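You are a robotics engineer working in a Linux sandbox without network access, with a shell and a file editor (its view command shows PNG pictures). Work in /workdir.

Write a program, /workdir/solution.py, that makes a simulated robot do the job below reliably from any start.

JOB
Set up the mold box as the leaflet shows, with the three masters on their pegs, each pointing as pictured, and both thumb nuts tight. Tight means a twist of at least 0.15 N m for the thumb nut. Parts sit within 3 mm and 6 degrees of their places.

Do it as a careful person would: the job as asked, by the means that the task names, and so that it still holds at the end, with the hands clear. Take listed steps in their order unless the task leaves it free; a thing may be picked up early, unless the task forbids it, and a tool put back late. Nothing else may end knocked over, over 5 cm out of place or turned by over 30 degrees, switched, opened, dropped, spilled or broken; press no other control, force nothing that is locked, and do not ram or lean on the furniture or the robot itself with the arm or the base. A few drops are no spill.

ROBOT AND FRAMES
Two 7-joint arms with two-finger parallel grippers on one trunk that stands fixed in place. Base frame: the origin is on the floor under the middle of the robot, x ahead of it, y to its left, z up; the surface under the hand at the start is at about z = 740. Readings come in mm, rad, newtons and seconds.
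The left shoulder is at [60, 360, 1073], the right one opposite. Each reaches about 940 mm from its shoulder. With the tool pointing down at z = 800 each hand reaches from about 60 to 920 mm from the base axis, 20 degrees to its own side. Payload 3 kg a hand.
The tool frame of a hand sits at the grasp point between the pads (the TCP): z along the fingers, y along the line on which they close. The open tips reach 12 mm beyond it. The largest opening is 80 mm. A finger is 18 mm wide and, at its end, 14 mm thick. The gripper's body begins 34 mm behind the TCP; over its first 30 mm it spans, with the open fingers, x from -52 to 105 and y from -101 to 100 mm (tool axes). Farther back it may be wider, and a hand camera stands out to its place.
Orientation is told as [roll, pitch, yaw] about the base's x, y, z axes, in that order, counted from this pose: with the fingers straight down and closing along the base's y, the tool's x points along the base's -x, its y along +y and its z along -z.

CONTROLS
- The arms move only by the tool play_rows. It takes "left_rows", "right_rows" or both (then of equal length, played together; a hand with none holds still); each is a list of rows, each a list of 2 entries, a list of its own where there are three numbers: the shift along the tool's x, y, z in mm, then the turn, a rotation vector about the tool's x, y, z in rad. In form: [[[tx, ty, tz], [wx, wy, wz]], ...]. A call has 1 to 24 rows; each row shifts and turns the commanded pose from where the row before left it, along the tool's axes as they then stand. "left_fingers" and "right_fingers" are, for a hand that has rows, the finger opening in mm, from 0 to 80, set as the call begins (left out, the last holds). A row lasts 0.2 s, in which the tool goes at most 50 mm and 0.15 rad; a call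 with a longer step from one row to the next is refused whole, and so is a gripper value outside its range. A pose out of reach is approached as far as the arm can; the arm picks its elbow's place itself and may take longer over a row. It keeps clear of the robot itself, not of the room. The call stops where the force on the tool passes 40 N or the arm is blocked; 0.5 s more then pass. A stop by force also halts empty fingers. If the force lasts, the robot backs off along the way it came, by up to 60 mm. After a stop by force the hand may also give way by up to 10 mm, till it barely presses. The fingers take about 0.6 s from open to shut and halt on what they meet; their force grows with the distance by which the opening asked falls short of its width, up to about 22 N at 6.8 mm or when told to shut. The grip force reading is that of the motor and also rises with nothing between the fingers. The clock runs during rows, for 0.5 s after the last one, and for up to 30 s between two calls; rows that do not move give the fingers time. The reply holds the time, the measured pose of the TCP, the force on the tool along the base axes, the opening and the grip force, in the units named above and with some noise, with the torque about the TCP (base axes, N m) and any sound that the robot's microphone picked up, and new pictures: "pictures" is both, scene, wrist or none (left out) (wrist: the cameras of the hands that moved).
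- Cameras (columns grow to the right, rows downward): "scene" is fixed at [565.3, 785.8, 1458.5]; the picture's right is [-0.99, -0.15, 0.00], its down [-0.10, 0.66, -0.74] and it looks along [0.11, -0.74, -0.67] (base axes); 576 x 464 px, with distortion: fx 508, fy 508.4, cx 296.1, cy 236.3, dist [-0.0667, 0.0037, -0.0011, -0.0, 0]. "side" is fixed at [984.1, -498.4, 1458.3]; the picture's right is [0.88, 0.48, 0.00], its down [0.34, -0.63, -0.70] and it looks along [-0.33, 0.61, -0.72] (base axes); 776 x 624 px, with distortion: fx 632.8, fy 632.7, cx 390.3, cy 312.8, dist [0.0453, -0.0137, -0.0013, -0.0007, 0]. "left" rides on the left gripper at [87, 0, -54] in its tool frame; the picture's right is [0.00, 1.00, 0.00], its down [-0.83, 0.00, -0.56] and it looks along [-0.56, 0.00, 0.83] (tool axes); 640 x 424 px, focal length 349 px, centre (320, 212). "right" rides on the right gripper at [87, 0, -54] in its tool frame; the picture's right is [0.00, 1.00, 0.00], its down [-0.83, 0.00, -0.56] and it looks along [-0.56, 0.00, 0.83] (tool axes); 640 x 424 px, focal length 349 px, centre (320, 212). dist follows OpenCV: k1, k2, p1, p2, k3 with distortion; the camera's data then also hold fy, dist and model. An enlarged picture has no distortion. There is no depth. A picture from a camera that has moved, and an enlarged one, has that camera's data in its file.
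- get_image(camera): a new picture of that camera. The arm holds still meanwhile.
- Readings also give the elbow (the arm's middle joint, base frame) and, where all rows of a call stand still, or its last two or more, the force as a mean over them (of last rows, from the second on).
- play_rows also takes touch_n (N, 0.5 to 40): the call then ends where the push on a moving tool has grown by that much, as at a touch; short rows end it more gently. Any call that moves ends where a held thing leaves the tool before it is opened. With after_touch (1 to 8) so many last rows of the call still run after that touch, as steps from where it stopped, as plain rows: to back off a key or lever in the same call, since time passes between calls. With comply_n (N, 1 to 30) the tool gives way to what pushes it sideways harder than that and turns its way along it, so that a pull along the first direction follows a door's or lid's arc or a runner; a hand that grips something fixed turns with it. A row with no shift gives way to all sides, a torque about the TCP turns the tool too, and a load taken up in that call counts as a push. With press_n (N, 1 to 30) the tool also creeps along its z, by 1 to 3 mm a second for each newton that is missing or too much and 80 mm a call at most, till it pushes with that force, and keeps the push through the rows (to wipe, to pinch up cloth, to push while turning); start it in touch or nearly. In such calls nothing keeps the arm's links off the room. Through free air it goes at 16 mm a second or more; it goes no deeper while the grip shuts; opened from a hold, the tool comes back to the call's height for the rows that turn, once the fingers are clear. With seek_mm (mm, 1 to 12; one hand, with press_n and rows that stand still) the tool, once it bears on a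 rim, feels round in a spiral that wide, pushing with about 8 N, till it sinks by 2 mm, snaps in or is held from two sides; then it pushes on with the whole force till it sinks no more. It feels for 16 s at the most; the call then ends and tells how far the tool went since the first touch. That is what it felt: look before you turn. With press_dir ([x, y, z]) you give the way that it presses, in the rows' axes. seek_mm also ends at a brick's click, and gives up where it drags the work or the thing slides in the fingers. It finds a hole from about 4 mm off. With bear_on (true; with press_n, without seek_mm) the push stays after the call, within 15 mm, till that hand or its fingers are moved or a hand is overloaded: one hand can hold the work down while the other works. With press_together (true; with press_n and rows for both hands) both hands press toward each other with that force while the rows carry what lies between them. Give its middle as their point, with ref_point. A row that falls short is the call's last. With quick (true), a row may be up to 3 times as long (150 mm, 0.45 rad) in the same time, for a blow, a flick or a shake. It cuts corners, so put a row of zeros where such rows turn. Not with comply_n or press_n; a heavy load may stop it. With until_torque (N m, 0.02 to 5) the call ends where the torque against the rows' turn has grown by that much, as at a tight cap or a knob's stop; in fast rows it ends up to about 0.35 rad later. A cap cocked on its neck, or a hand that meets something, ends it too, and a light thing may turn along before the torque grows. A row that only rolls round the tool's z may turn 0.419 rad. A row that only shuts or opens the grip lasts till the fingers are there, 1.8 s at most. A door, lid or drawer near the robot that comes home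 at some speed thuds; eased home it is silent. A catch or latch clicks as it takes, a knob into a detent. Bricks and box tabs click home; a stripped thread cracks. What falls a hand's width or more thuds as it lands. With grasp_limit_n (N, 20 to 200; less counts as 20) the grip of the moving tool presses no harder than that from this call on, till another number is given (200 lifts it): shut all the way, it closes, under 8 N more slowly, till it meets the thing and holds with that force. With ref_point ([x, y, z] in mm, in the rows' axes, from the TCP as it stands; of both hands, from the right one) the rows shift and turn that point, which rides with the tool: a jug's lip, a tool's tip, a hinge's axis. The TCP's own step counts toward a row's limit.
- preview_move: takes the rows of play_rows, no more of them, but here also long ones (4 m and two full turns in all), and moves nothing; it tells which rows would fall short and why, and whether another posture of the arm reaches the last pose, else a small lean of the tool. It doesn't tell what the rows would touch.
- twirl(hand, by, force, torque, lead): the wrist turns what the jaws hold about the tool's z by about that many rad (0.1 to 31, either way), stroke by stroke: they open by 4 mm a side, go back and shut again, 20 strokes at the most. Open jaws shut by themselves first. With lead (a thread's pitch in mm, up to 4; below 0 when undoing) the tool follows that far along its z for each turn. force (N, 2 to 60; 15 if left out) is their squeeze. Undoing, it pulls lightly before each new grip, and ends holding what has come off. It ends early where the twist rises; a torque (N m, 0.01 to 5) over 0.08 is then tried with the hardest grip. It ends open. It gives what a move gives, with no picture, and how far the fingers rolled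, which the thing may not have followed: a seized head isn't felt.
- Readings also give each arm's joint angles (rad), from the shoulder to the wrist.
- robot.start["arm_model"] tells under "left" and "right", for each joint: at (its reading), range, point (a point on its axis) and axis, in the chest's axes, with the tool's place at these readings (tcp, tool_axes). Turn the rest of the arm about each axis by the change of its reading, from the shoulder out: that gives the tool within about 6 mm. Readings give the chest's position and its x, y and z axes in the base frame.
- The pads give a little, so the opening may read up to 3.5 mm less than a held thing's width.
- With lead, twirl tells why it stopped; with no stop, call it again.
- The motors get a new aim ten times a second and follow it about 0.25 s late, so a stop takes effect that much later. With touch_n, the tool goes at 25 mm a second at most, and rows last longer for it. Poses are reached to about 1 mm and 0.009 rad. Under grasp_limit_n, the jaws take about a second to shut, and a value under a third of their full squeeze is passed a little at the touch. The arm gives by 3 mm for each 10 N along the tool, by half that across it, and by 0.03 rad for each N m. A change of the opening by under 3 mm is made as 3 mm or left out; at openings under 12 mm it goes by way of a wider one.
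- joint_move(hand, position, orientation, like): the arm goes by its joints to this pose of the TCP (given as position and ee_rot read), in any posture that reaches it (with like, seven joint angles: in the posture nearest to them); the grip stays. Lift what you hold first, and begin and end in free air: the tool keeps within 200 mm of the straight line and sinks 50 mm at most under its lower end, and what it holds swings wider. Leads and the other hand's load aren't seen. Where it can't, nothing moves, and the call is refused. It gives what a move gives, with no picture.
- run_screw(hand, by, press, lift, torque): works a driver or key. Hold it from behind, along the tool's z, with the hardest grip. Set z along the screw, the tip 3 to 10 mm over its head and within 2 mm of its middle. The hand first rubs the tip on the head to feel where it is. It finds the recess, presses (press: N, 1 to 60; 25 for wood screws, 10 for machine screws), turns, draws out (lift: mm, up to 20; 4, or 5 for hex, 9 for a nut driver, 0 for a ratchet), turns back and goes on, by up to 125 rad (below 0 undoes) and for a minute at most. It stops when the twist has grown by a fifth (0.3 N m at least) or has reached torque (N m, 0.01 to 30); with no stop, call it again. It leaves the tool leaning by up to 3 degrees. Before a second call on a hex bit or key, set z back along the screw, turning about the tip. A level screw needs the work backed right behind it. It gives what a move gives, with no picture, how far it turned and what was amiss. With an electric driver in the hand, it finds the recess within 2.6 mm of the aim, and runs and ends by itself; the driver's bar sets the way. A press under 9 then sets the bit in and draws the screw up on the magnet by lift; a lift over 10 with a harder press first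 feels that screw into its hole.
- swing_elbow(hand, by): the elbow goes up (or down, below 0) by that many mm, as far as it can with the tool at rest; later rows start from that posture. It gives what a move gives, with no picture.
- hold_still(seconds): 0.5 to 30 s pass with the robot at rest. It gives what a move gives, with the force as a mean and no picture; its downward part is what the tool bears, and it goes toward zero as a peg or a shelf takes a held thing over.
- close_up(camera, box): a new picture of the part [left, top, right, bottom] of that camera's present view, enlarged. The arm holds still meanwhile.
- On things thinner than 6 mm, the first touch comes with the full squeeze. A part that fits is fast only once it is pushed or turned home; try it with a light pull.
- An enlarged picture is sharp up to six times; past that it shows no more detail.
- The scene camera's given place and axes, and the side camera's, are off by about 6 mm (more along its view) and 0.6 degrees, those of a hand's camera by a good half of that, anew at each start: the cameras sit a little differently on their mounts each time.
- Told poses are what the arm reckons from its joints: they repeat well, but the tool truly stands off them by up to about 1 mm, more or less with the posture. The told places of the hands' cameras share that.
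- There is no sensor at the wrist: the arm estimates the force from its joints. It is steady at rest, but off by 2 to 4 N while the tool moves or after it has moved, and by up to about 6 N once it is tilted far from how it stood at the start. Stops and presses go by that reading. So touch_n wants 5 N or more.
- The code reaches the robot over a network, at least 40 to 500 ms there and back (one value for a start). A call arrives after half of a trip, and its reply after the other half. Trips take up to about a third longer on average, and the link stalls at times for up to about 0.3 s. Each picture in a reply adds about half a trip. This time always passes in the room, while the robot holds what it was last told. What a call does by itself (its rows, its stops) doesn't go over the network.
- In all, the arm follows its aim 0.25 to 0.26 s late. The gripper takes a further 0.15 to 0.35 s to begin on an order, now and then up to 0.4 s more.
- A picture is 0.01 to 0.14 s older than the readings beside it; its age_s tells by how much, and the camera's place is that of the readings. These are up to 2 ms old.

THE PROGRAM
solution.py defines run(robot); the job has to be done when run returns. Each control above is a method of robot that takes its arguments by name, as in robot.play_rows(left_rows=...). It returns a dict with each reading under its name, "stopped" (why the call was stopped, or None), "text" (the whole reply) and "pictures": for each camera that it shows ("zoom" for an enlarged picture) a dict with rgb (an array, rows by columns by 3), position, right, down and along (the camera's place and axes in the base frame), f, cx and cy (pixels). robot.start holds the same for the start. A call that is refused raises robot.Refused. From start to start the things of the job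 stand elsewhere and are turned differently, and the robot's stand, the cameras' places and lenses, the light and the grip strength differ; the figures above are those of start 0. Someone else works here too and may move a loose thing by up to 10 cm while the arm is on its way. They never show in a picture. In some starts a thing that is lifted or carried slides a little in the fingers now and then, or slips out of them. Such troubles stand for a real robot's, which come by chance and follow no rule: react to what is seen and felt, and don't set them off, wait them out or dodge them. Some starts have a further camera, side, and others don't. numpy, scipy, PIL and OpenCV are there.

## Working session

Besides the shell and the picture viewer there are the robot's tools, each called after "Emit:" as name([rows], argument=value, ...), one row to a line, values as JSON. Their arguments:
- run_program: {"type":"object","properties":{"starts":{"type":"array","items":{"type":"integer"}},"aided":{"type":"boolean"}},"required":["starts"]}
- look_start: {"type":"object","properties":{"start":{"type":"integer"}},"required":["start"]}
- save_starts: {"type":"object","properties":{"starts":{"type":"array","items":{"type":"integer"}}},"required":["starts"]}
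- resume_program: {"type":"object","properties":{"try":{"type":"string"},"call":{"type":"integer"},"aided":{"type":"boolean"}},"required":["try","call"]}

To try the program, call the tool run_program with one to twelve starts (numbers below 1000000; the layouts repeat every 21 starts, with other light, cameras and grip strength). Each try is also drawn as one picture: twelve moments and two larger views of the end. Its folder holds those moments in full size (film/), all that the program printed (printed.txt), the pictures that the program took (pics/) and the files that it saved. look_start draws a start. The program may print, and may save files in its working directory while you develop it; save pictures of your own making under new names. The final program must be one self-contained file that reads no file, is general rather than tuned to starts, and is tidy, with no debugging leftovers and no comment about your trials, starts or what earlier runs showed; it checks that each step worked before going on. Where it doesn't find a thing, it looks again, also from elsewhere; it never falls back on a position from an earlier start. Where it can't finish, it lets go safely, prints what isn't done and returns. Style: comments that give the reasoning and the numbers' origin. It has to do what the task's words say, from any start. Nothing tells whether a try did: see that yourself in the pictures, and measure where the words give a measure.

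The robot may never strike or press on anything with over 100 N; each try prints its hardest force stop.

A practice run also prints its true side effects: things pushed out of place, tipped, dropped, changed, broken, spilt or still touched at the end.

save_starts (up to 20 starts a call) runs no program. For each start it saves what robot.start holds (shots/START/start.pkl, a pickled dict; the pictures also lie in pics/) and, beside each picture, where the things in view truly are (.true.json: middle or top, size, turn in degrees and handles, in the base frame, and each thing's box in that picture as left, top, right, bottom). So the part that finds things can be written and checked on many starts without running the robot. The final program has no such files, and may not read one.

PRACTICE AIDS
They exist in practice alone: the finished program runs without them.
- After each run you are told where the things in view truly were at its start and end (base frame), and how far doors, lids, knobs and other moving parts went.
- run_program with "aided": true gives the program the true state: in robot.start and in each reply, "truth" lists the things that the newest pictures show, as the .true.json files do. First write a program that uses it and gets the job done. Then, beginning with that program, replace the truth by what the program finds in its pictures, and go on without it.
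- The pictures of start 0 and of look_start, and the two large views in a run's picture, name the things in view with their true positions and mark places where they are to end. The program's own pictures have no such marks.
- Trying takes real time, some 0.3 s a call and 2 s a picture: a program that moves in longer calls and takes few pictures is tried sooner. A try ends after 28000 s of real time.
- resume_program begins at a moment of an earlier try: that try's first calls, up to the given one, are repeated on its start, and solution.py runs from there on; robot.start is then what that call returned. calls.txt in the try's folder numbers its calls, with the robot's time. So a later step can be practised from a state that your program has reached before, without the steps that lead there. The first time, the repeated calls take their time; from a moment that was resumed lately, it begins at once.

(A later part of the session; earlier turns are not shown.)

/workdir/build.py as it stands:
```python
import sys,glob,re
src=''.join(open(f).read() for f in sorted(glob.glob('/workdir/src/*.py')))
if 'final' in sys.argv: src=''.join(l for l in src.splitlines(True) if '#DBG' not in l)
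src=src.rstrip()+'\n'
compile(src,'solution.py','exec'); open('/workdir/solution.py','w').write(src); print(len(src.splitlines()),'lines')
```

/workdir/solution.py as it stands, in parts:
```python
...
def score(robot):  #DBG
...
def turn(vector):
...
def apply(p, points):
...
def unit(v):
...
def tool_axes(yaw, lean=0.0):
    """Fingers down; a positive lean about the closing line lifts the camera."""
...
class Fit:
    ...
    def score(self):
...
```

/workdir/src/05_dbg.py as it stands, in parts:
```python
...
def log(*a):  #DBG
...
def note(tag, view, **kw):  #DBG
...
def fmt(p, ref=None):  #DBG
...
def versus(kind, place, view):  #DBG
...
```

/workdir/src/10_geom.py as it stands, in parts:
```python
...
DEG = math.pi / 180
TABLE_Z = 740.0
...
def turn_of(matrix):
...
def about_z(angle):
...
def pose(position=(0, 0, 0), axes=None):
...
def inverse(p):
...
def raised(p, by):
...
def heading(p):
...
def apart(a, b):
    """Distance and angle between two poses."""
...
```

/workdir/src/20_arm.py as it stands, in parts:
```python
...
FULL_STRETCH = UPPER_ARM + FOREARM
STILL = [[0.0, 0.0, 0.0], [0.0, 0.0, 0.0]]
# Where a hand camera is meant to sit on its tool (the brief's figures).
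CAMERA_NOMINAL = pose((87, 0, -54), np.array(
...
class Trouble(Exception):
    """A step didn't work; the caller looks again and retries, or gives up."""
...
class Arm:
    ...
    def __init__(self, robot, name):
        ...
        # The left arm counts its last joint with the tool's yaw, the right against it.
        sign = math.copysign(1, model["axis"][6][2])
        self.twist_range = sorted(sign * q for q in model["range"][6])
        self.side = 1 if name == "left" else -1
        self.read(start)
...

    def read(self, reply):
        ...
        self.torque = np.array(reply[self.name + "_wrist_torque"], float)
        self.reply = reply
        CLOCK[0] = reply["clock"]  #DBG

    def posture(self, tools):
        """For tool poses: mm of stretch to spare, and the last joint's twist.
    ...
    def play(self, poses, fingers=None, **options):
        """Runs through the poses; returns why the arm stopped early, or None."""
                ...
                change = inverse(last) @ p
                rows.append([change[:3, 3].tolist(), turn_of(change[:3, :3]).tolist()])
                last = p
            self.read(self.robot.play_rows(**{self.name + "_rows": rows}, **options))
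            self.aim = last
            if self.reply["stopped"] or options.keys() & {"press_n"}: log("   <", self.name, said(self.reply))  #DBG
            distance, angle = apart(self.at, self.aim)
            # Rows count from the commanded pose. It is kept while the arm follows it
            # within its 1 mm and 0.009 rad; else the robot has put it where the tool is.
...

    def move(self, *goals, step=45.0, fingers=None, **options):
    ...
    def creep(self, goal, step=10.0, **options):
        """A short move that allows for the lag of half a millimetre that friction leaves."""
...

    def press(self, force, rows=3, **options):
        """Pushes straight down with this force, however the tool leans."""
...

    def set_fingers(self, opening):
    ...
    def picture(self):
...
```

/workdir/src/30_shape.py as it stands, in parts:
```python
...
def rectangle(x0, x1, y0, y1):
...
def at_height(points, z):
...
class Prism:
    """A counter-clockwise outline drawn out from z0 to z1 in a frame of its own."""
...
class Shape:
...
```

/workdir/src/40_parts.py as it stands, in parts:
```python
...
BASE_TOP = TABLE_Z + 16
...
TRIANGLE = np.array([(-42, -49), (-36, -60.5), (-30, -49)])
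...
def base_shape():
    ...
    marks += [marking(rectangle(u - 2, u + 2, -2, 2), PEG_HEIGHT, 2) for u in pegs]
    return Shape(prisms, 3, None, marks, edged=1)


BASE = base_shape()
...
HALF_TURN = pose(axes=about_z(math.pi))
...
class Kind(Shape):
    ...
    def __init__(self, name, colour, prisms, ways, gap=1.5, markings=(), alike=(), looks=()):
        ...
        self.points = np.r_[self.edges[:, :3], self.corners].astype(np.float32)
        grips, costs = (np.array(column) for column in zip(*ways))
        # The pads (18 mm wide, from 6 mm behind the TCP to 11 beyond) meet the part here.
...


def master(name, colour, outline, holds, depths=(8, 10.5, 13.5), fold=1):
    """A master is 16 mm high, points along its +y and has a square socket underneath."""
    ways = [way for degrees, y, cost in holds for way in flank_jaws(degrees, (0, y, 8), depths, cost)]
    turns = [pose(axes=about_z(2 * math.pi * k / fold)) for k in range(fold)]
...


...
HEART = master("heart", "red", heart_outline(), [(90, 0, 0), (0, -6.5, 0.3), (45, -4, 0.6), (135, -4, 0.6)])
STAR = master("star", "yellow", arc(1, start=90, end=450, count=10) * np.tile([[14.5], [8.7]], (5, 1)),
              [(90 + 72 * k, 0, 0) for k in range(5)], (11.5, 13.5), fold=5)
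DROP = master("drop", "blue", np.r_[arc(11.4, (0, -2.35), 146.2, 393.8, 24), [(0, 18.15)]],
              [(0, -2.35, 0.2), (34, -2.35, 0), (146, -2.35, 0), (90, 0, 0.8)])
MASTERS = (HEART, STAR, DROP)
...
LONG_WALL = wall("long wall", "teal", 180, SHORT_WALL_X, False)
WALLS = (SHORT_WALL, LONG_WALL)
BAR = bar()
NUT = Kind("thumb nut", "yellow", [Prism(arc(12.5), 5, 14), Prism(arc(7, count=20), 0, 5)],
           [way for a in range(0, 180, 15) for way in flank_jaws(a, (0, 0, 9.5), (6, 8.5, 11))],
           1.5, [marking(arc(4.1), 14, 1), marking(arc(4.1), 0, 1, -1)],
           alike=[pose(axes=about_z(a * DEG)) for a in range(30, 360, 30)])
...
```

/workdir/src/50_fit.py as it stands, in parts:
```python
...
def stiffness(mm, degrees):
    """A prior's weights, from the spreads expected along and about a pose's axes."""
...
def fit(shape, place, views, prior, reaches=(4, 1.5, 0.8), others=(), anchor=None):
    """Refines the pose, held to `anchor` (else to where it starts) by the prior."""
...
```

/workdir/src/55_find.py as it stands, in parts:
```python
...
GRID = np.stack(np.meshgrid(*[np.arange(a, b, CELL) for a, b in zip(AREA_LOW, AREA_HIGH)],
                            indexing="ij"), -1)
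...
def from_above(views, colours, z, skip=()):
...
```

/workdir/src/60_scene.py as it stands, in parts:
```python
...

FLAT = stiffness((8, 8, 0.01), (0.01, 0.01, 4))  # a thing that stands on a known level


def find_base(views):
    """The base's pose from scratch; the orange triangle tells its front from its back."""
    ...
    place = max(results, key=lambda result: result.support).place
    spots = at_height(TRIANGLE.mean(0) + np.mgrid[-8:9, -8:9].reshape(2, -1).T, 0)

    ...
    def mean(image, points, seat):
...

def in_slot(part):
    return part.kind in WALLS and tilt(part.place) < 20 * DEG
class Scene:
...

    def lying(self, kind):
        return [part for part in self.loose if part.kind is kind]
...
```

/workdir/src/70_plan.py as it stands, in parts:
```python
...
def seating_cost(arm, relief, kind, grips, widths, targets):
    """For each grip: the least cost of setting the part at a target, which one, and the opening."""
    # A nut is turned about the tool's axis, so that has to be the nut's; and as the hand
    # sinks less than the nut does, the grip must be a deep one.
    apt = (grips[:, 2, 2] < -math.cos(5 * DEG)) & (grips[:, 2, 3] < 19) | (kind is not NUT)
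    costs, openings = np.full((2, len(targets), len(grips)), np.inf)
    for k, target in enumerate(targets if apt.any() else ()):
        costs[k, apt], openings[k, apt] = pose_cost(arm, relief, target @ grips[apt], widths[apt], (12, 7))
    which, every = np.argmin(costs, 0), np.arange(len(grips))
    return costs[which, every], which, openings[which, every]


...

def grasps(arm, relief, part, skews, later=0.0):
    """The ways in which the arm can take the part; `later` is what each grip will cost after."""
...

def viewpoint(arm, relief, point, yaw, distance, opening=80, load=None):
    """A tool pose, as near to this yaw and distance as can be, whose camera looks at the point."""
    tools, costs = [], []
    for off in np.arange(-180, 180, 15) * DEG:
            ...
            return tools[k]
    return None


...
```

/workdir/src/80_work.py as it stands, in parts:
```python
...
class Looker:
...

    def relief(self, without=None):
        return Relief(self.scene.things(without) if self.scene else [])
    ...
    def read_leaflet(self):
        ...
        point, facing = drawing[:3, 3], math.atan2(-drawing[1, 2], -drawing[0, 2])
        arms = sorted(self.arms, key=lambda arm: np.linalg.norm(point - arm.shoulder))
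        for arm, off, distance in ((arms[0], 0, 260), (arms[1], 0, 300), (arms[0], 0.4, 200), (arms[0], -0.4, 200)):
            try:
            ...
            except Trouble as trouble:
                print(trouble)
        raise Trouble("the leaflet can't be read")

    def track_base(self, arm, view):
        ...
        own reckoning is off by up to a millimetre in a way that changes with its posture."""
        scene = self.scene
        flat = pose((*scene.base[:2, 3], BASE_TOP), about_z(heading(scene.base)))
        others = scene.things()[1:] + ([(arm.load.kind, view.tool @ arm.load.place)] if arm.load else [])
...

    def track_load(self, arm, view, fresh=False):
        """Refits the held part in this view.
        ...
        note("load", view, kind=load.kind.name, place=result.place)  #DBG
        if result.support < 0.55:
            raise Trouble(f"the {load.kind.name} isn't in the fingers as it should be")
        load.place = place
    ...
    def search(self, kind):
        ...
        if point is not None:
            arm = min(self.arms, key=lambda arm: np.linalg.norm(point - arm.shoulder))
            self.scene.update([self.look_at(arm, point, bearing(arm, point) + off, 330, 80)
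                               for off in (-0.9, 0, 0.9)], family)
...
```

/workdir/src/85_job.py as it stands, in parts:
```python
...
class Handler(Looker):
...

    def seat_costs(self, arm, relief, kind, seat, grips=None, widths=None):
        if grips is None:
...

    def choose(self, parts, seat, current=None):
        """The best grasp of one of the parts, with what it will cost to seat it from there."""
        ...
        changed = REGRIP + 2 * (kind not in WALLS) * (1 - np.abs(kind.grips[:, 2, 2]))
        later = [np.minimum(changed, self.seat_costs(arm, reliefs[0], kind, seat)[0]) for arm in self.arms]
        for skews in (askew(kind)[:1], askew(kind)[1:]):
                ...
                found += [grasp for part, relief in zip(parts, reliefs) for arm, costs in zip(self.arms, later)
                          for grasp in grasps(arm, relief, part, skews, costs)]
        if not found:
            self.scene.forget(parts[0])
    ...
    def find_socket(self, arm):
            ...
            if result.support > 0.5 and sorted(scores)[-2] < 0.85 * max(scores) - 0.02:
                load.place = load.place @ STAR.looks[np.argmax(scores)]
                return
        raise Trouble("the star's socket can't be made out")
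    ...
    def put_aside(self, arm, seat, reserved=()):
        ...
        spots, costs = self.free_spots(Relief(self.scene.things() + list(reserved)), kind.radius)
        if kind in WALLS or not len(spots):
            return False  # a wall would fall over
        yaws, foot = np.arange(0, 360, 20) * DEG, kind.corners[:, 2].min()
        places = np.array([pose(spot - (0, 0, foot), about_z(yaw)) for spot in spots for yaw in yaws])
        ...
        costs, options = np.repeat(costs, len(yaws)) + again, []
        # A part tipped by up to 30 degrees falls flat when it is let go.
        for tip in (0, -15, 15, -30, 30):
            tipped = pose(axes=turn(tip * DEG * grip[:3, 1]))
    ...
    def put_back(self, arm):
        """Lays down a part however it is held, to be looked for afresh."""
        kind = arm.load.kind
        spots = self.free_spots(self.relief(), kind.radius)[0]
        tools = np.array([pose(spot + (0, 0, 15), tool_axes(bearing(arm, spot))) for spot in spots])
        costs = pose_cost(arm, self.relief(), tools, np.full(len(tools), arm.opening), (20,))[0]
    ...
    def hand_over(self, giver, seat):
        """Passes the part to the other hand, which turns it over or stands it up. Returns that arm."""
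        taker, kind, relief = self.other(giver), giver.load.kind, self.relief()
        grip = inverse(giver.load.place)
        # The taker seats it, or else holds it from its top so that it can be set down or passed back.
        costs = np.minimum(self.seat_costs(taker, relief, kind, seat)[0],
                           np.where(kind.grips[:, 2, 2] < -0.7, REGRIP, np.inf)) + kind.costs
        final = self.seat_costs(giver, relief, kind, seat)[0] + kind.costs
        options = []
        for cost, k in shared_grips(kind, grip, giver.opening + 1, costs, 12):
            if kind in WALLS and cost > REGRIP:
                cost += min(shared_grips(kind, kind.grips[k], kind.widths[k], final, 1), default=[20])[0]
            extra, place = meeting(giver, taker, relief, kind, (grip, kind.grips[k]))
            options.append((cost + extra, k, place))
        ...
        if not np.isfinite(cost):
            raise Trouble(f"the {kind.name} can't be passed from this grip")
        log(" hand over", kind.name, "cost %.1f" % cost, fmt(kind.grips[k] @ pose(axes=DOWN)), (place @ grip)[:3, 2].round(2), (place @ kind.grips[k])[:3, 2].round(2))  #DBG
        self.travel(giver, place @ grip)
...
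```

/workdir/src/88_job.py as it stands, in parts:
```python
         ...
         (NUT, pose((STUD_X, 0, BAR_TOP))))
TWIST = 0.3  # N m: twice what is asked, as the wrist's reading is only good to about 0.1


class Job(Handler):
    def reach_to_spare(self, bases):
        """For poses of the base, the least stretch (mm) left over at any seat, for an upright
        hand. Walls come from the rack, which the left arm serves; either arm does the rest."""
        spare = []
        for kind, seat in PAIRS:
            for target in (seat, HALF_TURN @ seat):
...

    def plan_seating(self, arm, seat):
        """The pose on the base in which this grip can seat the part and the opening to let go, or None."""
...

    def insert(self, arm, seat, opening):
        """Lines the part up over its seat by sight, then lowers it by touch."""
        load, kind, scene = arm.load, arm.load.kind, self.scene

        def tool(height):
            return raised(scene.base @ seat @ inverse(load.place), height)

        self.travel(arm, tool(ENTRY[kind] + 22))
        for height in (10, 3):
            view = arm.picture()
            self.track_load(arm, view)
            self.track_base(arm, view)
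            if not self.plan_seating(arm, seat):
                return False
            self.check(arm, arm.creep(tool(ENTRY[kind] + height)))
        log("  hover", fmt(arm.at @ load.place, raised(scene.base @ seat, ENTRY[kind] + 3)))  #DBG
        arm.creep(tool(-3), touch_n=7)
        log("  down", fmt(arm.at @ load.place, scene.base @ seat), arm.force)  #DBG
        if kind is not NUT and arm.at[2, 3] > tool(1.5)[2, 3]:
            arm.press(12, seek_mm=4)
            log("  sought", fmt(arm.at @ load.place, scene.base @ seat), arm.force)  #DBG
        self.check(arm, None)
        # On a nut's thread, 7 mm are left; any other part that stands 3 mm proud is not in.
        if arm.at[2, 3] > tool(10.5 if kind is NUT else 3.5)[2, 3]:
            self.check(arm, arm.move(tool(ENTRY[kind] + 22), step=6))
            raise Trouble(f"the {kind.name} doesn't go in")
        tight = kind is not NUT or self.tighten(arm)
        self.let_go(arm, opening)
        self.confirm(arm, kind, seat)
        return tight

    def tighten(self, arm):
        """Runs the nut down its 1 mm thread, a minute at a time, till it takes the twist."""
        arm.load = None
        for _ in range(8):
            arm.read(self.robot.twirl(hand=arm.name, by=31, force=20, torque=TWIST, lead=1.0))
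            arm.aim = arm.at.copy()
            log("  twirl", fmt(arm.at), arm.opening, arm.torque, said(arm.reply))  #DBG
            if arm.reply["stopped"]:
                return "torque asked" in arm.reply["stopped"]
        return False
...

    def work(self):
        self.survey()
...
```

```bash
cd /workdir && cat > tmp/ed.py <<'E'
def sub(f,a,b,count=1):
    p='/workdir/src/'+f; s=open(p).read()
    assert s.count(a)>=1, (f,a[:60])
    assert count!=1 or s.count(a)==1, ('many',f,a[:60])
    open(p,'w').write(s.replace(a,b))
def between(f,a,z,b):
    """replace from the start of a up to (not including) z"""
    p='/workdir/src/'+f; s=open(p).read()
    i=s.index(a); j=s.index(z,i) if z else len(s)
    open(p,'w').write(s[:i]+b+s[j:])
E
cat > tmp/e1.py <<'E'
exec(open('/workdir/tmp/ed.py').read())
sub('20_arm.py','''        sign = math.copysign(1, model["axis"][6][2])
        self.twist_range = sorted(sign * q for q in model["range"][6])
''','''        self.twist_sign = math.copysign(1, model["axis"][6][2])
        self.twist_range = sorted(self.twist_sign * q for q in model["range"][6])
''')
sub('20_arm.py','''        self.reply = reply
''','''        self.twist = self.twist_sign * reply[self.name + "_joint angles"][6]
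        self.reply = reply
''')
sub('20_arm.py','''rows.append([change[:3, 3].tolist(), turn_of(change[:3, :3]).tolist()])''','''rows.append(np.round([change[:3, 3], turn_of(change[:3, :3])], 6).tolist())''')
sub('20_arm.py','''STILL = [[0.0, 0.0, 0.0], [0.0, 0.0, 0.0]]
''','')
sub('20_arm.py','''    def press(self, force''','''    def roll(self, angle, step, **options):
        """Turns the tool about its own z; pointing down, a positive angle is clockwise."""
        count = max(1, math.ceil(abs(angle) / step))
        return self.play([self.aim @ pose(axes=about_z(angle * (k + 1) / count)) for k in range(count)], **options)

    def press(self, force''')
sub('40_parts.py','''    return Shape(prisms, 3, None, marks, edged=1)''','''    return Shape(prisms, 3, None, marks, edged=3)''')
between('60_scene.py','def find_base(views):','    spots = at_height(TRIANGLE','''def find_base(views, box=BASE):
    """The base's pose from scratch; the orange triangle tells its front from its back."""
    chart = from_above(views, ["dark"] if box is BASE else ["dark", "teal", "white"], BASE_TOP).sum(0)
    results = [fit(box, raised(place, BASE_TOP - TABLE_Z) @ way, views, FLAT, (10, 6, 4))
               for place in best_patches(chart, rectangle(-102, 102, -68, 68),
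                                         rectangle(-118, 118, -84, 84), np.arange(0, 180, 4) * DEG, 3)
               for way in ([np.eye(4)] if box is BASE else ROUND_ABOUT)]
    place = max(results, key=lambda result: result.support * result.count / (result.count + 100)).place
''')
sub('60_scene.py','''# a thing that stands on a known level
''','''# a thing that stands on a known level
# Starting points for the fit of a base that is only roughly known.
ROUND_ABOUT = [pose((x, y, 0), about_z(a * DEG)) for x in (0, -8, 8) for y in (0, -8, 8) for a in (0, -7, 7)]
''')
sub('60_scene.py','''    def lying(self, kind):''','''    def box(self):
        """The base with what is seated on it, as one shape. The walls' edges count too, but only
        once all four are in: till they interlock, each can lean by 5 degrees."""
        if not self.seated:
            return BASE
        box = copy.copy(BASE)
        carried = [(kind, Prism(p.outline, p.z0, p.z1, seat @ p.frame))
                   for kind, seat in self.seated for p in kind.prisms]
        box.prisms = BASE.prisms + [prism for _, prism in carried]
        walls = [prism.edges(6) for kind, prism in carried if kind in WALLS]
        box.edges = np.concatenate([BASE.edges] + (walls if len(walls) == 4 else []))
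        return box

    def lying(self, kind):''')
between('80_work.py','        scene = self.scene\n        flat = pose(','    def track_load','''        scene, box = self.scene, self.scene.box()
        others = [(part.kind, part.place) for part in scene.loose]
        others += [(arm.load.kind, view.tool @ arm.load.place)] if arm.load else []

        def refit(start):
            flat = pose((*start[:2, 3], BASE_TOP), about_z(heading(start)))
            return fit(box, start, [view], stiffness((4, 4, 1), (0.2, 0.2, 2)), (5, 2, 1, 0.6), others, flat)

        result = refit(scene.base)
        if result.support < 0.87:
            wider = max((refit(scene.base @ way) for way in ROUND_ABOUT), key=lambda result: result.support)
            log("  base wider %.2f -> %.2f" % (result.support, wider.support))  #DBG
            result = wider if wider.support > result.support + 0.05 else result
        log("  base", view.number, "%.2f/%d" % (result.support, result.count), fmt(result.place, scene.base), versus(BASE, result.place, view))  #DBG
        note("base", view, place=result.place)  #DBG
        if result.support < 0.68 or result.count < 40:
            scene.base_lost = True
            raise Trouble("the base is not where it was")
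        scene.base = result.place

    def find_base_again(self, arm):
        """Finds a base that has been moved; it is taken to have turned by less than a quarter."""
        scene, old = self.scene, self.scene.base
        views = [self.look_at(arm, old[:3, 3], bearing(arm, old[:3, 3]) + off, 380) for off in (-0.9, 0, 0.9)]
        new = find_base(views, scene.box())
        scene.base = min((new, new @ HALF_TURN), key=lambda place: apart(place, old)[1])
        log("  base again", fmt(scene.base, old))  #DBG
        try:
            for view in views:
                self.track_base(arm, view)
        except Trouble:
            scene.base = old
            raise
        scene.base_lost = False

''')
sub('80_work.py','''        if result.support < 0.55:
            raise Trouble(f"the {load.kind.name} isn't''','''        if result.support < 0.4:
            raise Trouble(f"the {load.kind.name} isn't''')
E
python tmp/e1.py && cat > tmp/t21.py <<'E'
import sys,time; sys.argv=['x']
exec(open('/workdir/tmp/show.py').read().split("if __name__")[0])
V=views('008_start5',list(range(108,115)))
sc=Scene.__new__(Scene); sc.seated=[(m,pose((x,0,0))) for m,x in ((HEART,-34),(STAR,0),(DROP,34))]+[(k,t@s) for k,s in PAIRS for t in (np.eye(4),HALF_TURN)]
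for n in (7,11,5):
  s2=copy.copy(sc); s2.seated=sc.seated[:n]
  for vs in ([109,110,111],[112,113,114]):
    t=time.time(); b=find_base([V[k] for k in vs],s2.box()); print(n,versus(BASE,b,V[vs[0]]),'%.1fs'%(time.time()-t))
E
export OMP_NUM_THREADS=1 OPENBLAS_NUM_THREADS=1; python tmp/t21.py
```

```text
7 true-est [-279.4, 146.3, -0.5] dyaw 173 tilt 0 3.9s
7 true-est [-0.1, -0.3, -0.5] dyaw 0 tilt 0 5.2s
11 true-est [-279.7, 151.6, -0.5] dyaw 175 tilt 0 4.0s
11 true-est [-0.1, -0.3, -0.5] dyaw 0 tilt 0 5.2s
5 true-est [-275.4, 144.0, -0.5] dyaw 174 tilt 0 2.9s
5 true-est [-0.2, -0.2, -0.5] dyaw 0 tilt 0 4.0s
```

```bash
cd /workdir && cat >> tmp/t21.py <<'E'
vs=[V[k] for k in (109,110,111)]; box=sc.box()
ch=from_above(vs,["dark","teal","white"],BASE_TOP)
for place in best_patches(ch.sum(0), rectangle(-102, 102, -68, 68),rectangle(-118, 118, -84, 84), np.arange(0, 180, 4) * DEG, 3):
    r=max((fit(box,raised(place,16)@w,vs,FLAT,(10,6,4)) for w in ROUND_ABOUT),key=lambda r:r.support); print(versus(BASE,raised(place,16),vs[0]),r.support,r.count,versus(BASE,r.place,vs[0]))
cv2.imwrite('tmp/m1.png',np.vstack([np.hstack([cv2.resize(bgr(v),(453,300)) for v in vs]+[np.zeros((300,1,3),np.uint8)]),cv2.cvtColor(np.hstack([ch[0]*255,np.clip(ch.sum(0),0,1)*255]).astype(np.uint8),cv2.COLOR_GRAY2BGR)]))
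E
sed -i 's/^for n in (7,11,5)/for n in ()/' tmp/t21.py; export OMP_NUM_THREADS=1 OPENBLAS_NUM_THREADS=1; python tmp/t21.py
```

```text
true-est [-290.0, 155.0, -0.5] dyaw 170 tilt 0 0.44796428 1222 true-est [-279.7, 151.6, -0.5] dyaw 175 tilt 0
true-est [298.0, 519.0, -0.5] dyaw 174 tilt 0 0.27541253 406 true-est [299.9, 503.3, -0.5] dyaw 168 tilt 0
true-est [286.0, 403.0, -0.5] dyaw 174 tilt 0 0.26754823 526 true-est [292.8, 410.1, -0.5] dyaw 168 tilt 0
```

View /workdir/tmp/m1.png

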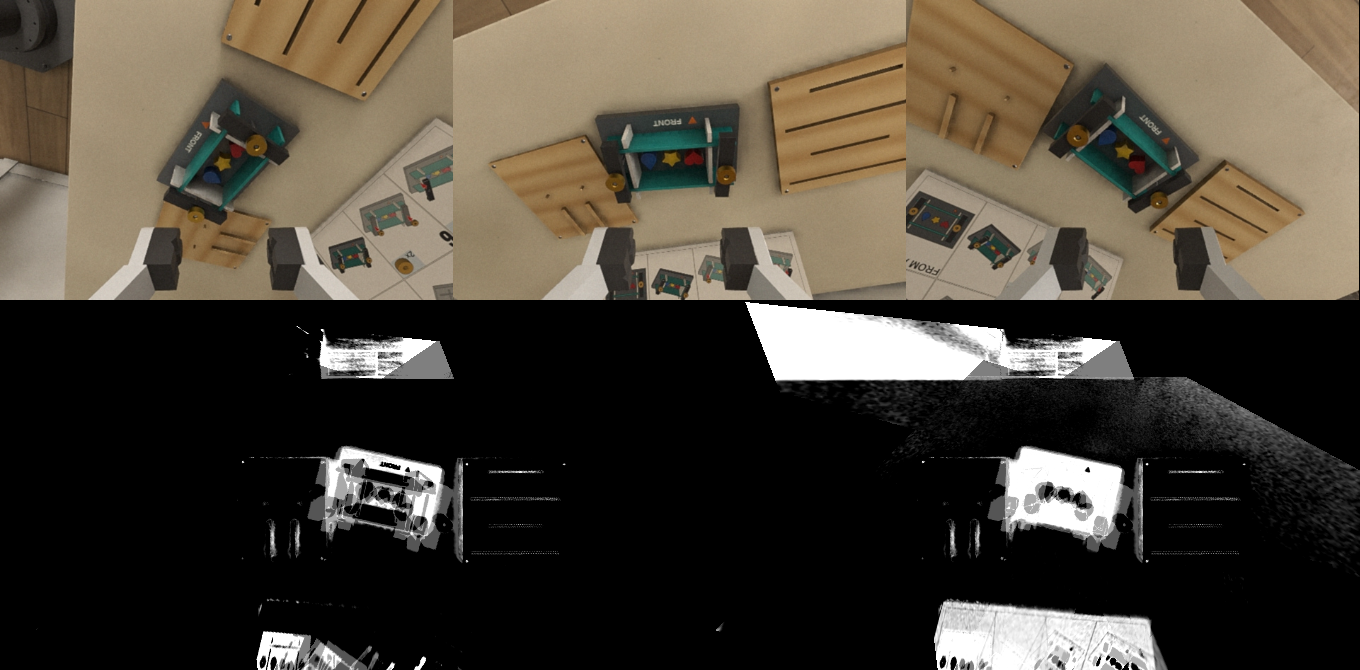

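```bash
cd /workdir && cat > tmp/e2.py <<'E'
exec(open('/workdir/tmp/ed.py').read())
sub('60_scene.py','''def find_base(views, box=BASE):''','''def find_base(views, box=BASE, within=True):''')
sub('60_scene.py','''from_above(views, ["dark"] if box is BASE else ["dark", "teal", "white"], BASE_TOP).sum(0)''','''within * from_above(views, ["dark"] if box is BASE else ["dark", "teal"], BASE_TOP).sum(0)''')
sub('80_work.py','''        new = find_base(views, scene.box())
''','''        within = (np.linalg.norm(GRID - old[:2, 3], axis=2) < 260) & (GRID[..., 0] > scene.table_edge)
        new = find_base(views, scene.box(), within)
''')

# ---- insertion and nuts
between('88_job.py','TWIST = 0.3','\n\nclass Job','''NUT_GRIP = 18.0  # the TCP over the bar while it turns a nut: the fingertips clear the bar by 6 mm
''')
between('88_job.py','    def insert(self','    def work(self)','''    def insert(self, arm, seat, opening):
        """Lines the part up over its seat by sight and lowers it. Returns False, with the
        part still held, if it has shifted so much that this grip no longer serves."""
        load, kind, scene = arm.load, arm.load.kind, self.scene

        def tool(height):
            return raised(scene.base @ seat @ inverse(load.place), height)

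        self.travel(arm, tool(ENTRY[kind] + 22))
        for height in (10, 3):
            view = arm.picture()
            self.track_load(arm, view)
            self.track_base(arm, view)
            plan = self.plan_seating(arm, seat)
            if not plan:
                return False
            opening = plan[1]
            self.check(arm, arm.creep(tool(ENTRY[kind] + height)))
        log("  hover", fmt(arm.at @ load.place, raised(scene.base @ seat, ENTRY[kind] + 3)))  #DBG
        if not self.lower(arm, tool(THREAD_LENGTH if kind is NUT else 0)[2, 3]):
            self.check(arm, arm.move(tool(ENTRY[kind] + 22), step=6))
            raise Trouble(f"the {kind.name} doesn't go in")
        log("  in", fmt(arm.at @ load.place, scene.base @ seat), arm.force)  #DBG
        if kind is NUT:
            arm.load = None
            arm.roll(min(3.0, arm.twist - arm.twist_range[0] - 0.4), 0.2, until_torque=0.3)
            scene.seated.append((NUT, seat))
            self.let_go(arm, opening)
        else:
            self.let_go(arm, opening)
            self.confirm(arm, kind, seat)
        return True

    def lower(self, arm, level):
        """Lowers the held part by touch till the TCP is at this height; returns whether it got there.

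        Friction or a chamfer may end a light push, so it is repeated, and then made firmer.
        If the part still bears on a rim, the hand feels round for the hole.
        """
        for force in (8, 8, 8, 14, 14):
            before = arm.at[2, 3]
            if force > 8 or arm.sank:
                # At 10 mm/s, the stop's delay of 0.25 s adds some 8 N.
                arm.move(raised(arm.aim, level - 3 - before), step=2, touch_n=force)
                log("  down", force, "%.1f" % (arm.at[2, 3] - level), arm.force)  #DBG
            self.check(arm, None)
            if arm.at[2, 3] < level + 1.5:
                return True
        return False

'''+open('/workdir/tmp/blk.txt').read())
E
echo
```

```text
(no output)
```

```bash
cd /workdir && for r in runs/005_start19 runs/006_start0 runs/007_start6; do grep -A1 '^STAR = ' $r/solution.py; done; ls -t tmp/*.py | head -40 | tr '\n' ' '; grep -l "11.5" tmp/*.py; python tmp/show.py 008_start1 b20 b16 b17 b21
```

```text
STAR = master("star", "yellow", arc(1, start=90, end=450, count=10) * np.tile([[14.5], [8.7]], (5, 1)),
              [(90 + 72 * k, 0, 0) for k in range(5)], (11.5, 13.5), fold=5)
tmp/e2.py tmp/t21.py tmp/e1.py tmp/ed.py tmp/t20.py tmp/show.py tmp/sum.py tmp/t16.py tmp/t15.py tmp/off.py tmp/t14.py tmp/t13.py tmp/t12.py tmp/t11.py tmp/t10.py tmp/t9.py tmp/t7.py tmp/t8.py tmp/t5.py tmp/t6.py tmp/t4.py tmp/t3.py tmp/t2.py tmp/t1.py tmp/col.py tmp/g1.py tmp/dbg.py tmp/lib0.py tmp/mont.py 
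```

View /workdir/tmp/m1.png

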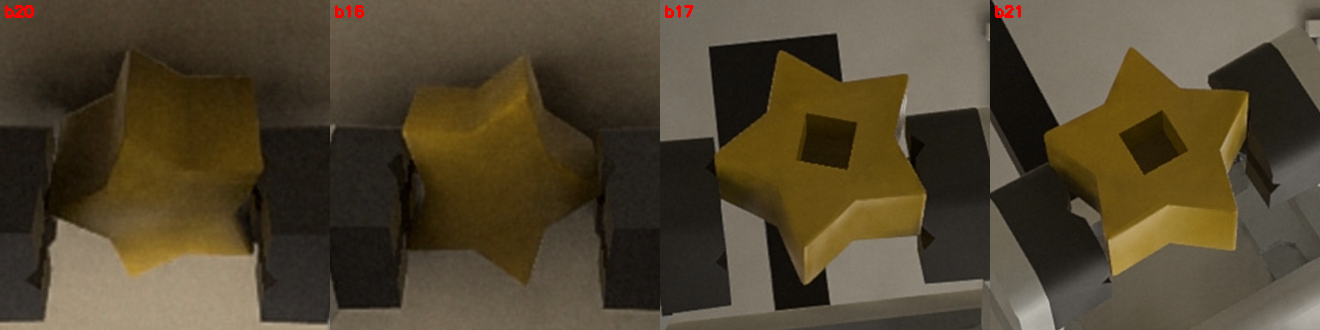

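```bash
cd /workdir && cat > tmp/e2.py <<'E'
exec(open('/workdir/tmp/ed.py').read())
sub('60_scene.py','''def find_base(views, box=BASE):''','''def find_base(views, box=BASE, within=True):''')
sub('60_scene.py','''from_above(views, ["dark"] if box is BASE else ["dark", "teal", "white"], BASE_TOP).sum(0)''','''within * from_above(views, ["dark"] if box is BASE else ["dark", "teal"], BASE_TOP).sum(0)''')
sub('80_work.py','''        new = find_base(views, scene.box())
''','''        within = (np.linalg.norm(GRID - old[:2, 3], axis=2) < 260) & (GRID[..., 0] > scene.table_edge)
        new = find_base(views, scene.box(), within)
''')
sub('20_arm.py','''            self.read(self.robot.play_rows(**{self.name + "_rows": rows}, **options))
''','''            try:
                self.read(self.robot.play_rows(**{self.name + "_rows": rows}, **options))
            except self.robot.Refused as refusal:
                raise Trouble(f"a move was refused: {refusal}") from refusal
''')
# ---- grips
between('40_parts.py','        grips, costs = (np.array(column)','\n\ndef master','''        self.holds = self.centred(*(np.array(column) for column in zip(*ways)))
        self.grips, self.widths, self.costs = self.holds

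    def centred(self, grips, costs):
        """Those grips that have some of the part between the pads, moved along their closing
        lines to its middle; with their widths and costs."""
        # The pads are 18 mm wide, and reach from 6 mm behind the TCP to 11 beyond.
        x, y, z = np.moveaxis((self.points - grips[:, None, :3, 3]) @ grips[:, :3, :3], -1, 0)
        between = (np.abs(x) < 9) & (z > -6) & (z < 11)
        low, high = np.where(between, y, 99).min(1), np.where(between, y, -99).max(1)
        grips[:, :3, 3] += grips[:, :3, 1] * ((low + high) / 2)[:, None]
        return [column[high > low] for column in (grips, high - low, costs)]
''')
between('70_plan.py','def grasps(arm','\n\ndef viewpoint','''def grasps(arm, relief, part, holds, skews=((0, 0, 0),), later=0.0):
    """The ways in which the arm can take the part by these holds; `later` is what each will cost after."""
    (grips, widths, own_costs), found = holds, []
    for roll, yaw, extra in skews:
        tools = part.place @ grips
        # A wall tips about its foot, another part about the middle of the fingertips.
        pivots = apply(part.place, grips[:, :3, 3] * (1, 1, 0)) if upright_wall(part) else tools[:, :3] @ (0, 0, 9, 1)
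        rolls = Rotation.from_rotvec(roll * unit(np.cross(tools[:, :3, 1], (0, 0, 1)))).as_matrix()
        changes = about_z(yaw) @ rolls
        tools[:, :3, 3] = pivots + np.einsum("kij,kj->ki", changes, tools[:, :3, 3] - pivots)
        tools[:, :3, :3] = changes @ tools[:, :3, :3]
        costs, openings = pose_cost(arm, relief, tools, widths / math.cos(yaw) + 30 * math.tan(abs(yaw)), (20, 13, 8))
        costs += own_costs + later + extra
        found += [Grasp(costs[k], arm, part, grips[k], widths[k], tools[k], openings[k])
                  for k in np.flatnonzero(np.isfinite(costs))]
    return found


def rough_holds(part):
    """Holds from above at any angle, for a fallen part that none of its own fits where it lies.
    They only serve to get it out into the open; the narrowest and deepest are the steadiest."""
    kind, length = part.kind, np.ptp(part.kind.corners[:, 0])
    centres = apply(part.place, [kind.middle + (k * length, 0, 0)
                                 for k in ((0, -0.2, 0.2, -0.4, 0.4) if length > 50 else (0,))])
    ways = [(inverse(part.place) @ pose(centre + (0, 0, up), tool_axes(yaw * DEG, lean * DEG)), up / 8 + abs(lean) / 24)
            for centre in centres for up in range(0, 25, 4) for yaw in range(0, 360, 12) for lean in (0, 20, -20, -40)]
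    grips, costs = (np.array(column) for column in zip(*ways))
    deep = [np.any((np.abs(x) < 6) & (z < 7)) for x, _, z in (apply(inverse(grip), kind.points).T for grip in grips)]
    grips, widths, costs = kind.centred(grips[deep], costs[deep])
    free = (widths < 62) & (hand_gap(grips, widths + 4, kind.points) > 1)
    return grips[free], widths[free], (costs + widths / 6)[free]
''')
for f in ('60_scene.py','85_job.py','88_job.py'): sub(f,'in_slot(','upright_wall(',0)
sub('85_job.py','''for grasp in grasps(arm, relief, part, skews, costs)]
''','''for grasp in grasps(arm, relief, part, kind.holds, skews, costs)]
        if not found:
            log(" rough")  #DBG
            found = [grasp for part, relief in zip(parts, reliefs) for arm in self.arms
                     for grasp in grasps(arm, relief, part, rough_holds(part))]
''')
sub('85_job.py','''        if kind in WALLS or not len(spots):
            return False  # a wall would fall over
''','''        if not len(spots):
            return False
''')
sub('85_job.py','''        # A part tipped by up to 30 degrees falls flat when it is let go.
        for tip in (0, -15, 15, -30, 30):''','''        # A part tipped by up to 30 degrees falls flat when it is let go; a wall stands if it is upright.
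        for tip in (0,) if kind in WALLS else (0, -15, 15, -30, 30):''')
sub('85_job.py','''which turns it over or stands it up. Returns that arm."""''','''which turns it over or stands it up.
        Returns that arm, or None if this grip leaves it no room."""''')
sub('85_job.py','''so that it can be set down or passed back.''','''so that it can be set down.''')
sub('85_job.py','''        final = self.seat_costs(giver, relief, kind, seat)[0] + kind.costs
''','')
sub('85_job.py','''            if kind in WALLS and cost > REGRIP:
                cost += min(shared_grips(kind, kind.grips[k], kind.widths[k], final, 1), default=[20])[0]
''','')
sub('85_job.py','''            raise Trouble(f"the {kind.name} can't be passed from this grip")
''','''            return None
''')
sub('85_job.py','''        kind = arm.load.kind
        spots = self.free''','''        kind = arm.load.kind
        log(" put back", kind.name)  #DBG
        spots = self.free''')
sub('85_job.py','''                load.place = load.place @ STAR.looks[np.argmax(scores)]
''','''                load.place, self.socket_known = load.place @ STAR.looks[np.argmax(scores)], True
''')
sub('85_job.py','''    def seat_costs(self''','''    socket_known = False

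    def seat_costs(self''')

# ---- insertion and nuts
between('88_job.py','TWIST = 0.3','\n\nclass Job','''THREAD_LENGTH = 6.7  # a nut stands this far above its seat when its thread first takes
NUT_GRIP = 18.0  # the TCP over the bar while it turns a nut; the fingertips then clear the bar by 6 mm
''')
between('88_job.py','    def insert(self',None,'''    def insert(self, arm, seat):
        """Lines the part up over its seat by sight and lowers it. Returns False, with the
        part still held, if this grip doesn't serve for that."""
        load, kind, scene = arm.load, arm.load.kind, self.scene

        def tool(height):
            return raised(scene.base @ seat @ inverse(load.place), height)

        plan = self.plan_seating(arm, seat)
        if not plan:
            return False
        seat = plan[0]
        self.travel(arm, tool(ENTRY[kind] + 22))
        for height in (10, 3):
            view = arm.picture()
            self.track_load(arm, view)
            self.track_base(arm, view)
            plan = self.plan_seating(arm, seat, [np.eye(4)])
            if not plan:
                return False
            self.check(arm, arm.creep(tool(ENTRY[kind] + height)))
        log("  hover", fmt(arm.at @ load.place, raised(scene.base @ seat, ENTRY[kind] + 3)))  #DBG
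        if not self.lower(arm, tool(THREAD_LENGTH if kind is NUT else 0)[2, 3]):
            self.check(arm, arm.move(tool(ENTRY[kind] + 22), step=6))
            raise Trouble(f"the {kind.name} doesn't go in")
        log("  in", fmt(arm.at @ load.place, scene.base @ seat), arm.force)  #DBG
        if kind is NUT:
            # Half a turn starts the thread, so that the nut stays on when it is let go.
            arm.roll(min(math.pi, arm.twist - arm.twist_range[0] - 0.3), 0.2, until_torque=0.3)
        scene.seated.append((kind, seat))
        self.let_go(arm, plan[1])
        if kind is not NUT:
            self.confirm(arm)
        return True

    def lower(self, arm, level):
        """Lowers the held part by touch till the TCP is at this height; returns whether it got there.

        Friction or a chamfer may end a light push, so firmer ones follow. If the part
        then still bears on a rim, the hand feels round for the hole.
        """
        sought = False
        for force in (8, 14, 14, 14, 14):
            before = arm.at[2, 3]
            # At 10 mm/s, the stop's delay of 0.25 s adds some 8 N.
            arm.move(raised(arm.aim, level - 3 - before), step=2, touch_n=force)
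            log("  down", force, "%.1f" % (arm.at[2, 3] - level), arm.force)  #DBG
            if arm.at[2, 3] > max(before - 1, level + 1.5):
                if sought:
                    break
                arm.press(12, seek_mm=3)
                log("  sought %.1f" % (arm.at[2, 3] - level), arm.force)  #DBG
                sought = True
            self.check(arm, None)
            if arm.at[2, 3] < level + 1.5:
                break
        return arm.at[2, 3] < level + 3.5

    def confirm(self, arm):
        """Checks in a picture that the last part put on sits in its seat. If it doesn't, it counts
        as loose again, but for a nut, which may be on its thread."""
        scene, view = self.scene, arm.picture()
        kind, seat = scene.seated[-1]
        self.track_base(arm, view)
        others = [thing for thing in scene.things() if thing[0] is not kind or apart(thing[1], scene.base @ seat)[0] > 1]
        result = fit(kind, scene.base @ seat, [view], stiffness(1, 2), (3, 1.5, 0.8), others)
        log("  confirm", kind.name, view.number, "%.2f %.2f/%d" % (result.support, result.detail, result.count), fmt(result.place, scene.base @ seat), versus(kind, scene.base @ seat, view))  #DBG
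        note("confirm", view, kind=kind.name, place=result.place)  #DBG
        distance, angle = apart(result.place, scene.base @ seat)
        if result.support < 0.55 or distance > 2.5 or angle > 6 * DEG:
            if kind is not NUT:
                scene.seated.pop()
                scene.loose.append(Part(kind, result.place))
            raise Trouble(f"the {kind.name} is not in its seat")

    def tighten(self, seat):
        """Runs the nut down its thread, stroke by stroke, till the hand can turn it no further."""
        scene = self.scene
        tools = [pose(apply(scene.base @ seat, (0, 0, NUT_GRIP)), tool_axes(yaw * DEG)) for yaw in range(0, 360, 20)]
        arm, tool = min(((arm, tool) for arm in self.arms for tool in tools),
                        key=lambda way: reach_cost(*way) + np.dot(apart(way[0].at, way[1]), (1 / 300, 1 / 3)))
        self.use(arm)
        self.travel(arm, raised(tool, 55), 38)
        self.track_base(arm, arm.picture())
        point = apply(scene.base @ seat, (0, 0, NUT_GRIP))
        self.check(arm, arm.move(pose(point, tool[:3, :3]), step=5, touch_n=12))
        idle, run, (low, high) = [], 0.0, arm.twist_range
        for _ in range(16):
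            self.check(arm, arm.roll(arm.twist - high + 0.45, 0.4)
                       or arm.creep(pose(point, tool_axes(yaw_of(arm.aim)))))
            idle.append(arm.torque[2])
            arm.set_fingers(0)
            if not 20 < arm.opening < 27:
                scene.seated.pop()
                scene.last_seen[NUT] = point
                self.let_go(arm, 38)
                raise Trouble("the thumb nut has come off its stud")
            # The thread is about five turns long from here; the last of them are made slowly.
            before, near = arm.twist, run > 24
            stop = arm.roll(arm.twist - low - (1.7 if near else 0.45), 0.16 if near else 0.4, until_torque=0.22)
            run += before - arm.twist
            log("  stroke %.1f" % run, fmt(arm.at)[:19], arm.opening, arm.force, arm.torque[2], "idle", idle[-1])  #DBG
            tight = (near or stop) and arm.twist > low + 1.4 and self.resists(arm, np.mean(idle))
            if tight:
                self.let_go(arm, 38)
                return self.confirm(arm)
            arm.set_fingers(38)
        self.let_go(arm, 38)
        raise Trouble("the thumb nut doesn't come tight")

    def resists(self, arm, idle):
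        """Turns on in small steps, and returns whether the nut takes more than the 0.15 N m asked.

        One reading of the twist is only good to 0.1 N m, so three in a row have to show 0.25.
        But mostly the pads slip first, and the nut's corners force them a millimetre apart:
        against their squeeze of about 20 N that takes over 0.2 N m.
        """
        openings, twists = [arm.opening], [0.0, 0.0]
        for _ in range(9):
            arm.roll(0.13, 0.065)
            openings.append(arm.opening)
            twists.append(arm.torque[2] - idle)
            if openings[-1] > min(openings) + 0.9 or min(twists[-3:]) > 0.25:
                log("  TIGHT", openings, np.round(twists[2:], 2).tolist())  #DBG
                return True
        log("  free", openings, np.round(twists[2:], 2).tolist())  #DBG
        return False

    def fit_part(self, kind, seat):
        """Fetches a part of this kind and changes the grip on it till it can be seated."""
        arm = next((arm for arm in self.arms if arm.load), None)
        for _ in range(8):
            if arm is None:
                if not self.scene.lying(kind):
                    self.search(kind)
                arm = self.take(self.scene.lying(kind), seat)
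            if kind is STAR and not self.socket_known and arm.load.place[2, 2] < -0.5:
                self.find_socket(arm)
            if (kind is not STAR or self.socket_known) and self.insert(arm, seat):
                return
            if self.put_aside(arm, seat):
                arm = None
            else:
                taker = self.hand_over(arm, seat)
                if taker is None:
                    self.put_back(arm)
                arm = taker
        raise Trouble(f"no grip was found that seats the {kind.name}")

    def do_step(self, number, kind, seat):
        """One step of the leaflet, taken up from wherever an earlier attempt left it."""
        if len(self.scene.seated) <= number:
            self.fit_part(kind, seat)
        elif kind is not NUT:
            arm = self.nearest_arm(self.scene.base[:3, 3])
            point = apply(self.scene.base @ seat, kind.middle)
            self.look_at(arm, point, bearing(arm, point), 200)
            self.confirm(arm)
        if kind is NUT:
            self.tighten(seat)

    def persist(self, action, *arguments):
        """Tries again after trouble; every other time, a part still held is first laid down."""
        for attempt in range(10):
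            try:
                holder = next((arm for arm in self.arms if arm.load), None)
                if self.scene and self.scene.base_lost:
                    self.find_base_again(holder or self.nearest_arm(self.scene.base[:3, 3]))
                elif holder and attempt % 2 == 0:
                    self.put_back(holder)
                return action(*arguments)
            except (Trouble, ValueError, IndexError) as trouble:  # the last two: a fit with nothing to go on
                log("TROUBLE", trouble, "" if isinstance(trouble, Trouble) else "CRASH " + traceback.format_exc())  #DBG
                print(f"Trying again: {trouble}")
                self.socket_known, last = False, trouble
        raise Trouble(last)

    def work(self):
        self.persist(self.survey)
        drawn = self.persist(self.read_leaflet)
        log("drawn", {k.name: fmt(s) for k, s in drawn.items()})  #DBG
        for _ in range(3):
            if self.reach_to_spare(self.scene.base) < 14:
                self.persist(self.draw_base_near)
        for number, (kind, seat) in enumerate(self.steps(drawn)):
            log("STEP", kind.name, fmt(seat))  #DBG
            self.persist(self.do_step, number, kind, seat)
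            self.to_do.remove(kind.name)

    def finish(self):
        """Lays down what is still held and takes the hands clear."""
        for arm in self.arms:
            for action in [self.put_back] * bool(arm.load) + [self.park]:
                try:
                    action(arm)
                except Trouble as trouble:
                    print(trouble)


def run(robot):
    job = Job(robot)
    try:
        job.work()
        print("The mold box is set up and both thumb nuts are tight.")
        log("DONE")  #DBG
    except Trouble as trouble:
        log("GAVE UP", trouble)  #DBG
        print(f"Not done, as {trouble}. Still to fit: {', '.join(job.to_do)}.")
    except Exception: log("CRASH", traceback.format_exc())  #DBG
    finally:
        job.finish()
    score(robot)  #DBG
''')
sub('88_job.py','''class Job(Handler):
''','''class Job(Handler):
    def __init__(self, robot):
        super().__init__(robot)
        self.to_do = [kind.name for kind in MASTERS] + [kind.name for kind, _ in PAIRS for _ in range(2)]

''')
between('88_job.py','    def plan_seating','    def insert','''    def plan_seating(self, arm, seat, turns=None):
        """The seat, turned in one of the ways that leave the part alike, in which this grip can
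        set it down, and the opening to let go; or None."""
        kind = arm.load.kind
        seats = [seat @ way for way in turns or kind.alike]
        costs, which, openings = seating_cost(arm, self.relief(), kind, inverse(arm.load.place)[None],
                                              np.array([arm.opening + 0.7]), [self.scene.base @ s for s in seats])
        return (seats[which[0]], openings[0]) if np.isfinite(costs[0]) else None

''')
between('85_job.py','    def seat_costs','    def choose','''    def seat_costs(self, arm, relief, kind, seat):
        """What it costs this arm to seat the part from each of the kind's grips."""
        targets = [self.scene.base @ seat @ way for way in kind.alike]
        return seating_cost(arm, relief, kind, kind.grips, kind.widths, targets)[0]

''')
sub('85_job.py','kind, seat)[0]','kind, seat)',0)
sub('70_plan.py','''    # A nut is turned about the tool's axis, so that has to be the nut's; and as the hand
    # sinks less than the nut does, the grip must be a deep one.
    apt = (grips[:, 2, 2] < -math.cos(5 * DEG)) & (grips[:, 2, 3] < 19) | (kind is not NUT)
''','''    # A nut is started by turning it about the tool's axis, so that has to be the nut's.
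    apt = (grips[:, 2, 2] < -math.cos(4 * DEG)) | (kind is not NUT)
''')
sub('70_plan.py','''widths[apt], (12, 7))
''','''widths[apt], (12, 7))
        if kind is NUT:  # the wrist needs room for that half turn
            costs[k, apt] += np.maximum(0, arm.twist_range[0] + 3.5 - arm.posture(target @ grips[apt])[1])
''')
sub('80_work.py','''    def relief(self''','''    def nearest_arm(self, point):
        return min(self.arms, key=lambda arm: np.linalg.norm(point - arm.shoulder))

    def relief(self''')
sub('80_work.py','''            arm = min(self.arms, key=lambda arm: np.linalg.norm(point - arm.shoulder))
            self.scene.update''','''            arm = self.nearest_arm(point)
            self.scene.update''')
sub('80_work.py','''        arms = sorted(self.arms, key=lambda arm: np.linalg.norm(point - arm.shoulder))
        for arm, off, distance in ((arms[0], 0, 260), (arms[1], 0, 300), (arms[0], 0.4, 200), (arms[0], -0.4, 200)):''','''        near = self.nearest_arm(point)
        for arm, off, distance in ((near, 0, 260), (self.other(near), 0, 300), (near, 0.4, 200), (near, -0.4, 200)):''')
sub('80_work.py','''                print(trouble)
        raise Trouble("the leaflet can't be read")''','''                print(f"Looking again: {trouble}")
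        self.survey()
        raise Trouble("the leaflet can't be read")''')
E
python tmp/e2.py && python build.py && export OMP_NUM_THREADS=1 OPENBLAS_NUM_THREADS=1 && cat > tmp/t22.py <<'E'
import sys,time; sys.argv=['x']
exec(open('/workdir/tmp/show.py').read().split("if __name__")[0])
for k,p in ((STAR,pose((631,-27,752),turn((math.pi/2,0,0)))),(LONG_WALL,pose((631,-27,752),turn((1.2,0.2,0)))),(BAR,pose((631,-27,752),turn((0.5,0.2,0))))):
    t=time.time(); g,w,c=rough_holds(Part(k,p)); print(k.name,len(g),w[np.argsort(c)[:5]],np.sort(c)[:5],time.time()-t)
E
python tmp/t22.py; python -m pyflakes solution.py 2>/dev/null | head; cat tmp/sum.py
```

```text
2334 lines
star 560 [16.    16.    16.    16.    20.047] [2.667 2.667 3.167 3.167 3.341] 0.07284832000732422
long wall 950 [6.505 6.505 7.053 7.053 7.273] [1.084 1.084 1.176 1.176 1.212] 0.6471128463745117
clamp bar 704 [7.958 7.958 7.958 7.958 0.487] [3.326 3.326 3.326 3.326 3.414] 0.6754050254821777
"""sum.py RUNPREFIX [pattern]: the noteworthy lines of each log"""
import sys,glob,re
pat=sys.argv[2] if len(sys.argv)>2 else 'TROUBLE|CRASH|GAVE|SCORE|hand over| drag |Error'
for d in sorted(glob.glob(f'/workdir/runs/{sys.argv[1]}*'),key=lambda d:int(d.split('start')[-1])):
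    try: L=open(d+'/log.txt').read().splitlines()
    except OSError: print(d,'no log'); continue
    s=int(d.split('start')[-1]); c=lambda w:sum(w in l for l in L)
    print(f"== {s} (L{s%21}) {L[-1].split(']')[0][1:]}s aside {c(' aside ')} seek {c(' sought ')} twirl {c(' twirl ')} {'DONE' if c('] DONE') else 'NOT DONE'}")
    step=''
    for l in L:
        if ' STEP ' in l: step=l.split('STEP ')[1].split(' (')[0]
        if re.search(pat,l) and 'SCORE ok 11' not in l: print('   ',step[:6],l[:190])
```

```bash
cd /workdir && python - <<'E'
exec(open('/workdir/tmp/ed.py').read())
sub('70_plan.py','free = (widths < 62) &','free = (widths > 4.5) & (widths < 62) &')
s=open('/workdir/tmp/sum.py').read()
s=s.replace("twirl {c(' twirl ')}","strokes {c(' stroke ')} tight {c(' TIGHT ')} wider {c('base wider')}").replace("hand over| drag |Error","hand over|put back| rough|Error")
open('/workdir/tmp/sum.py','w').write(s)
E
python build.py
```

```text
2334 lines
```

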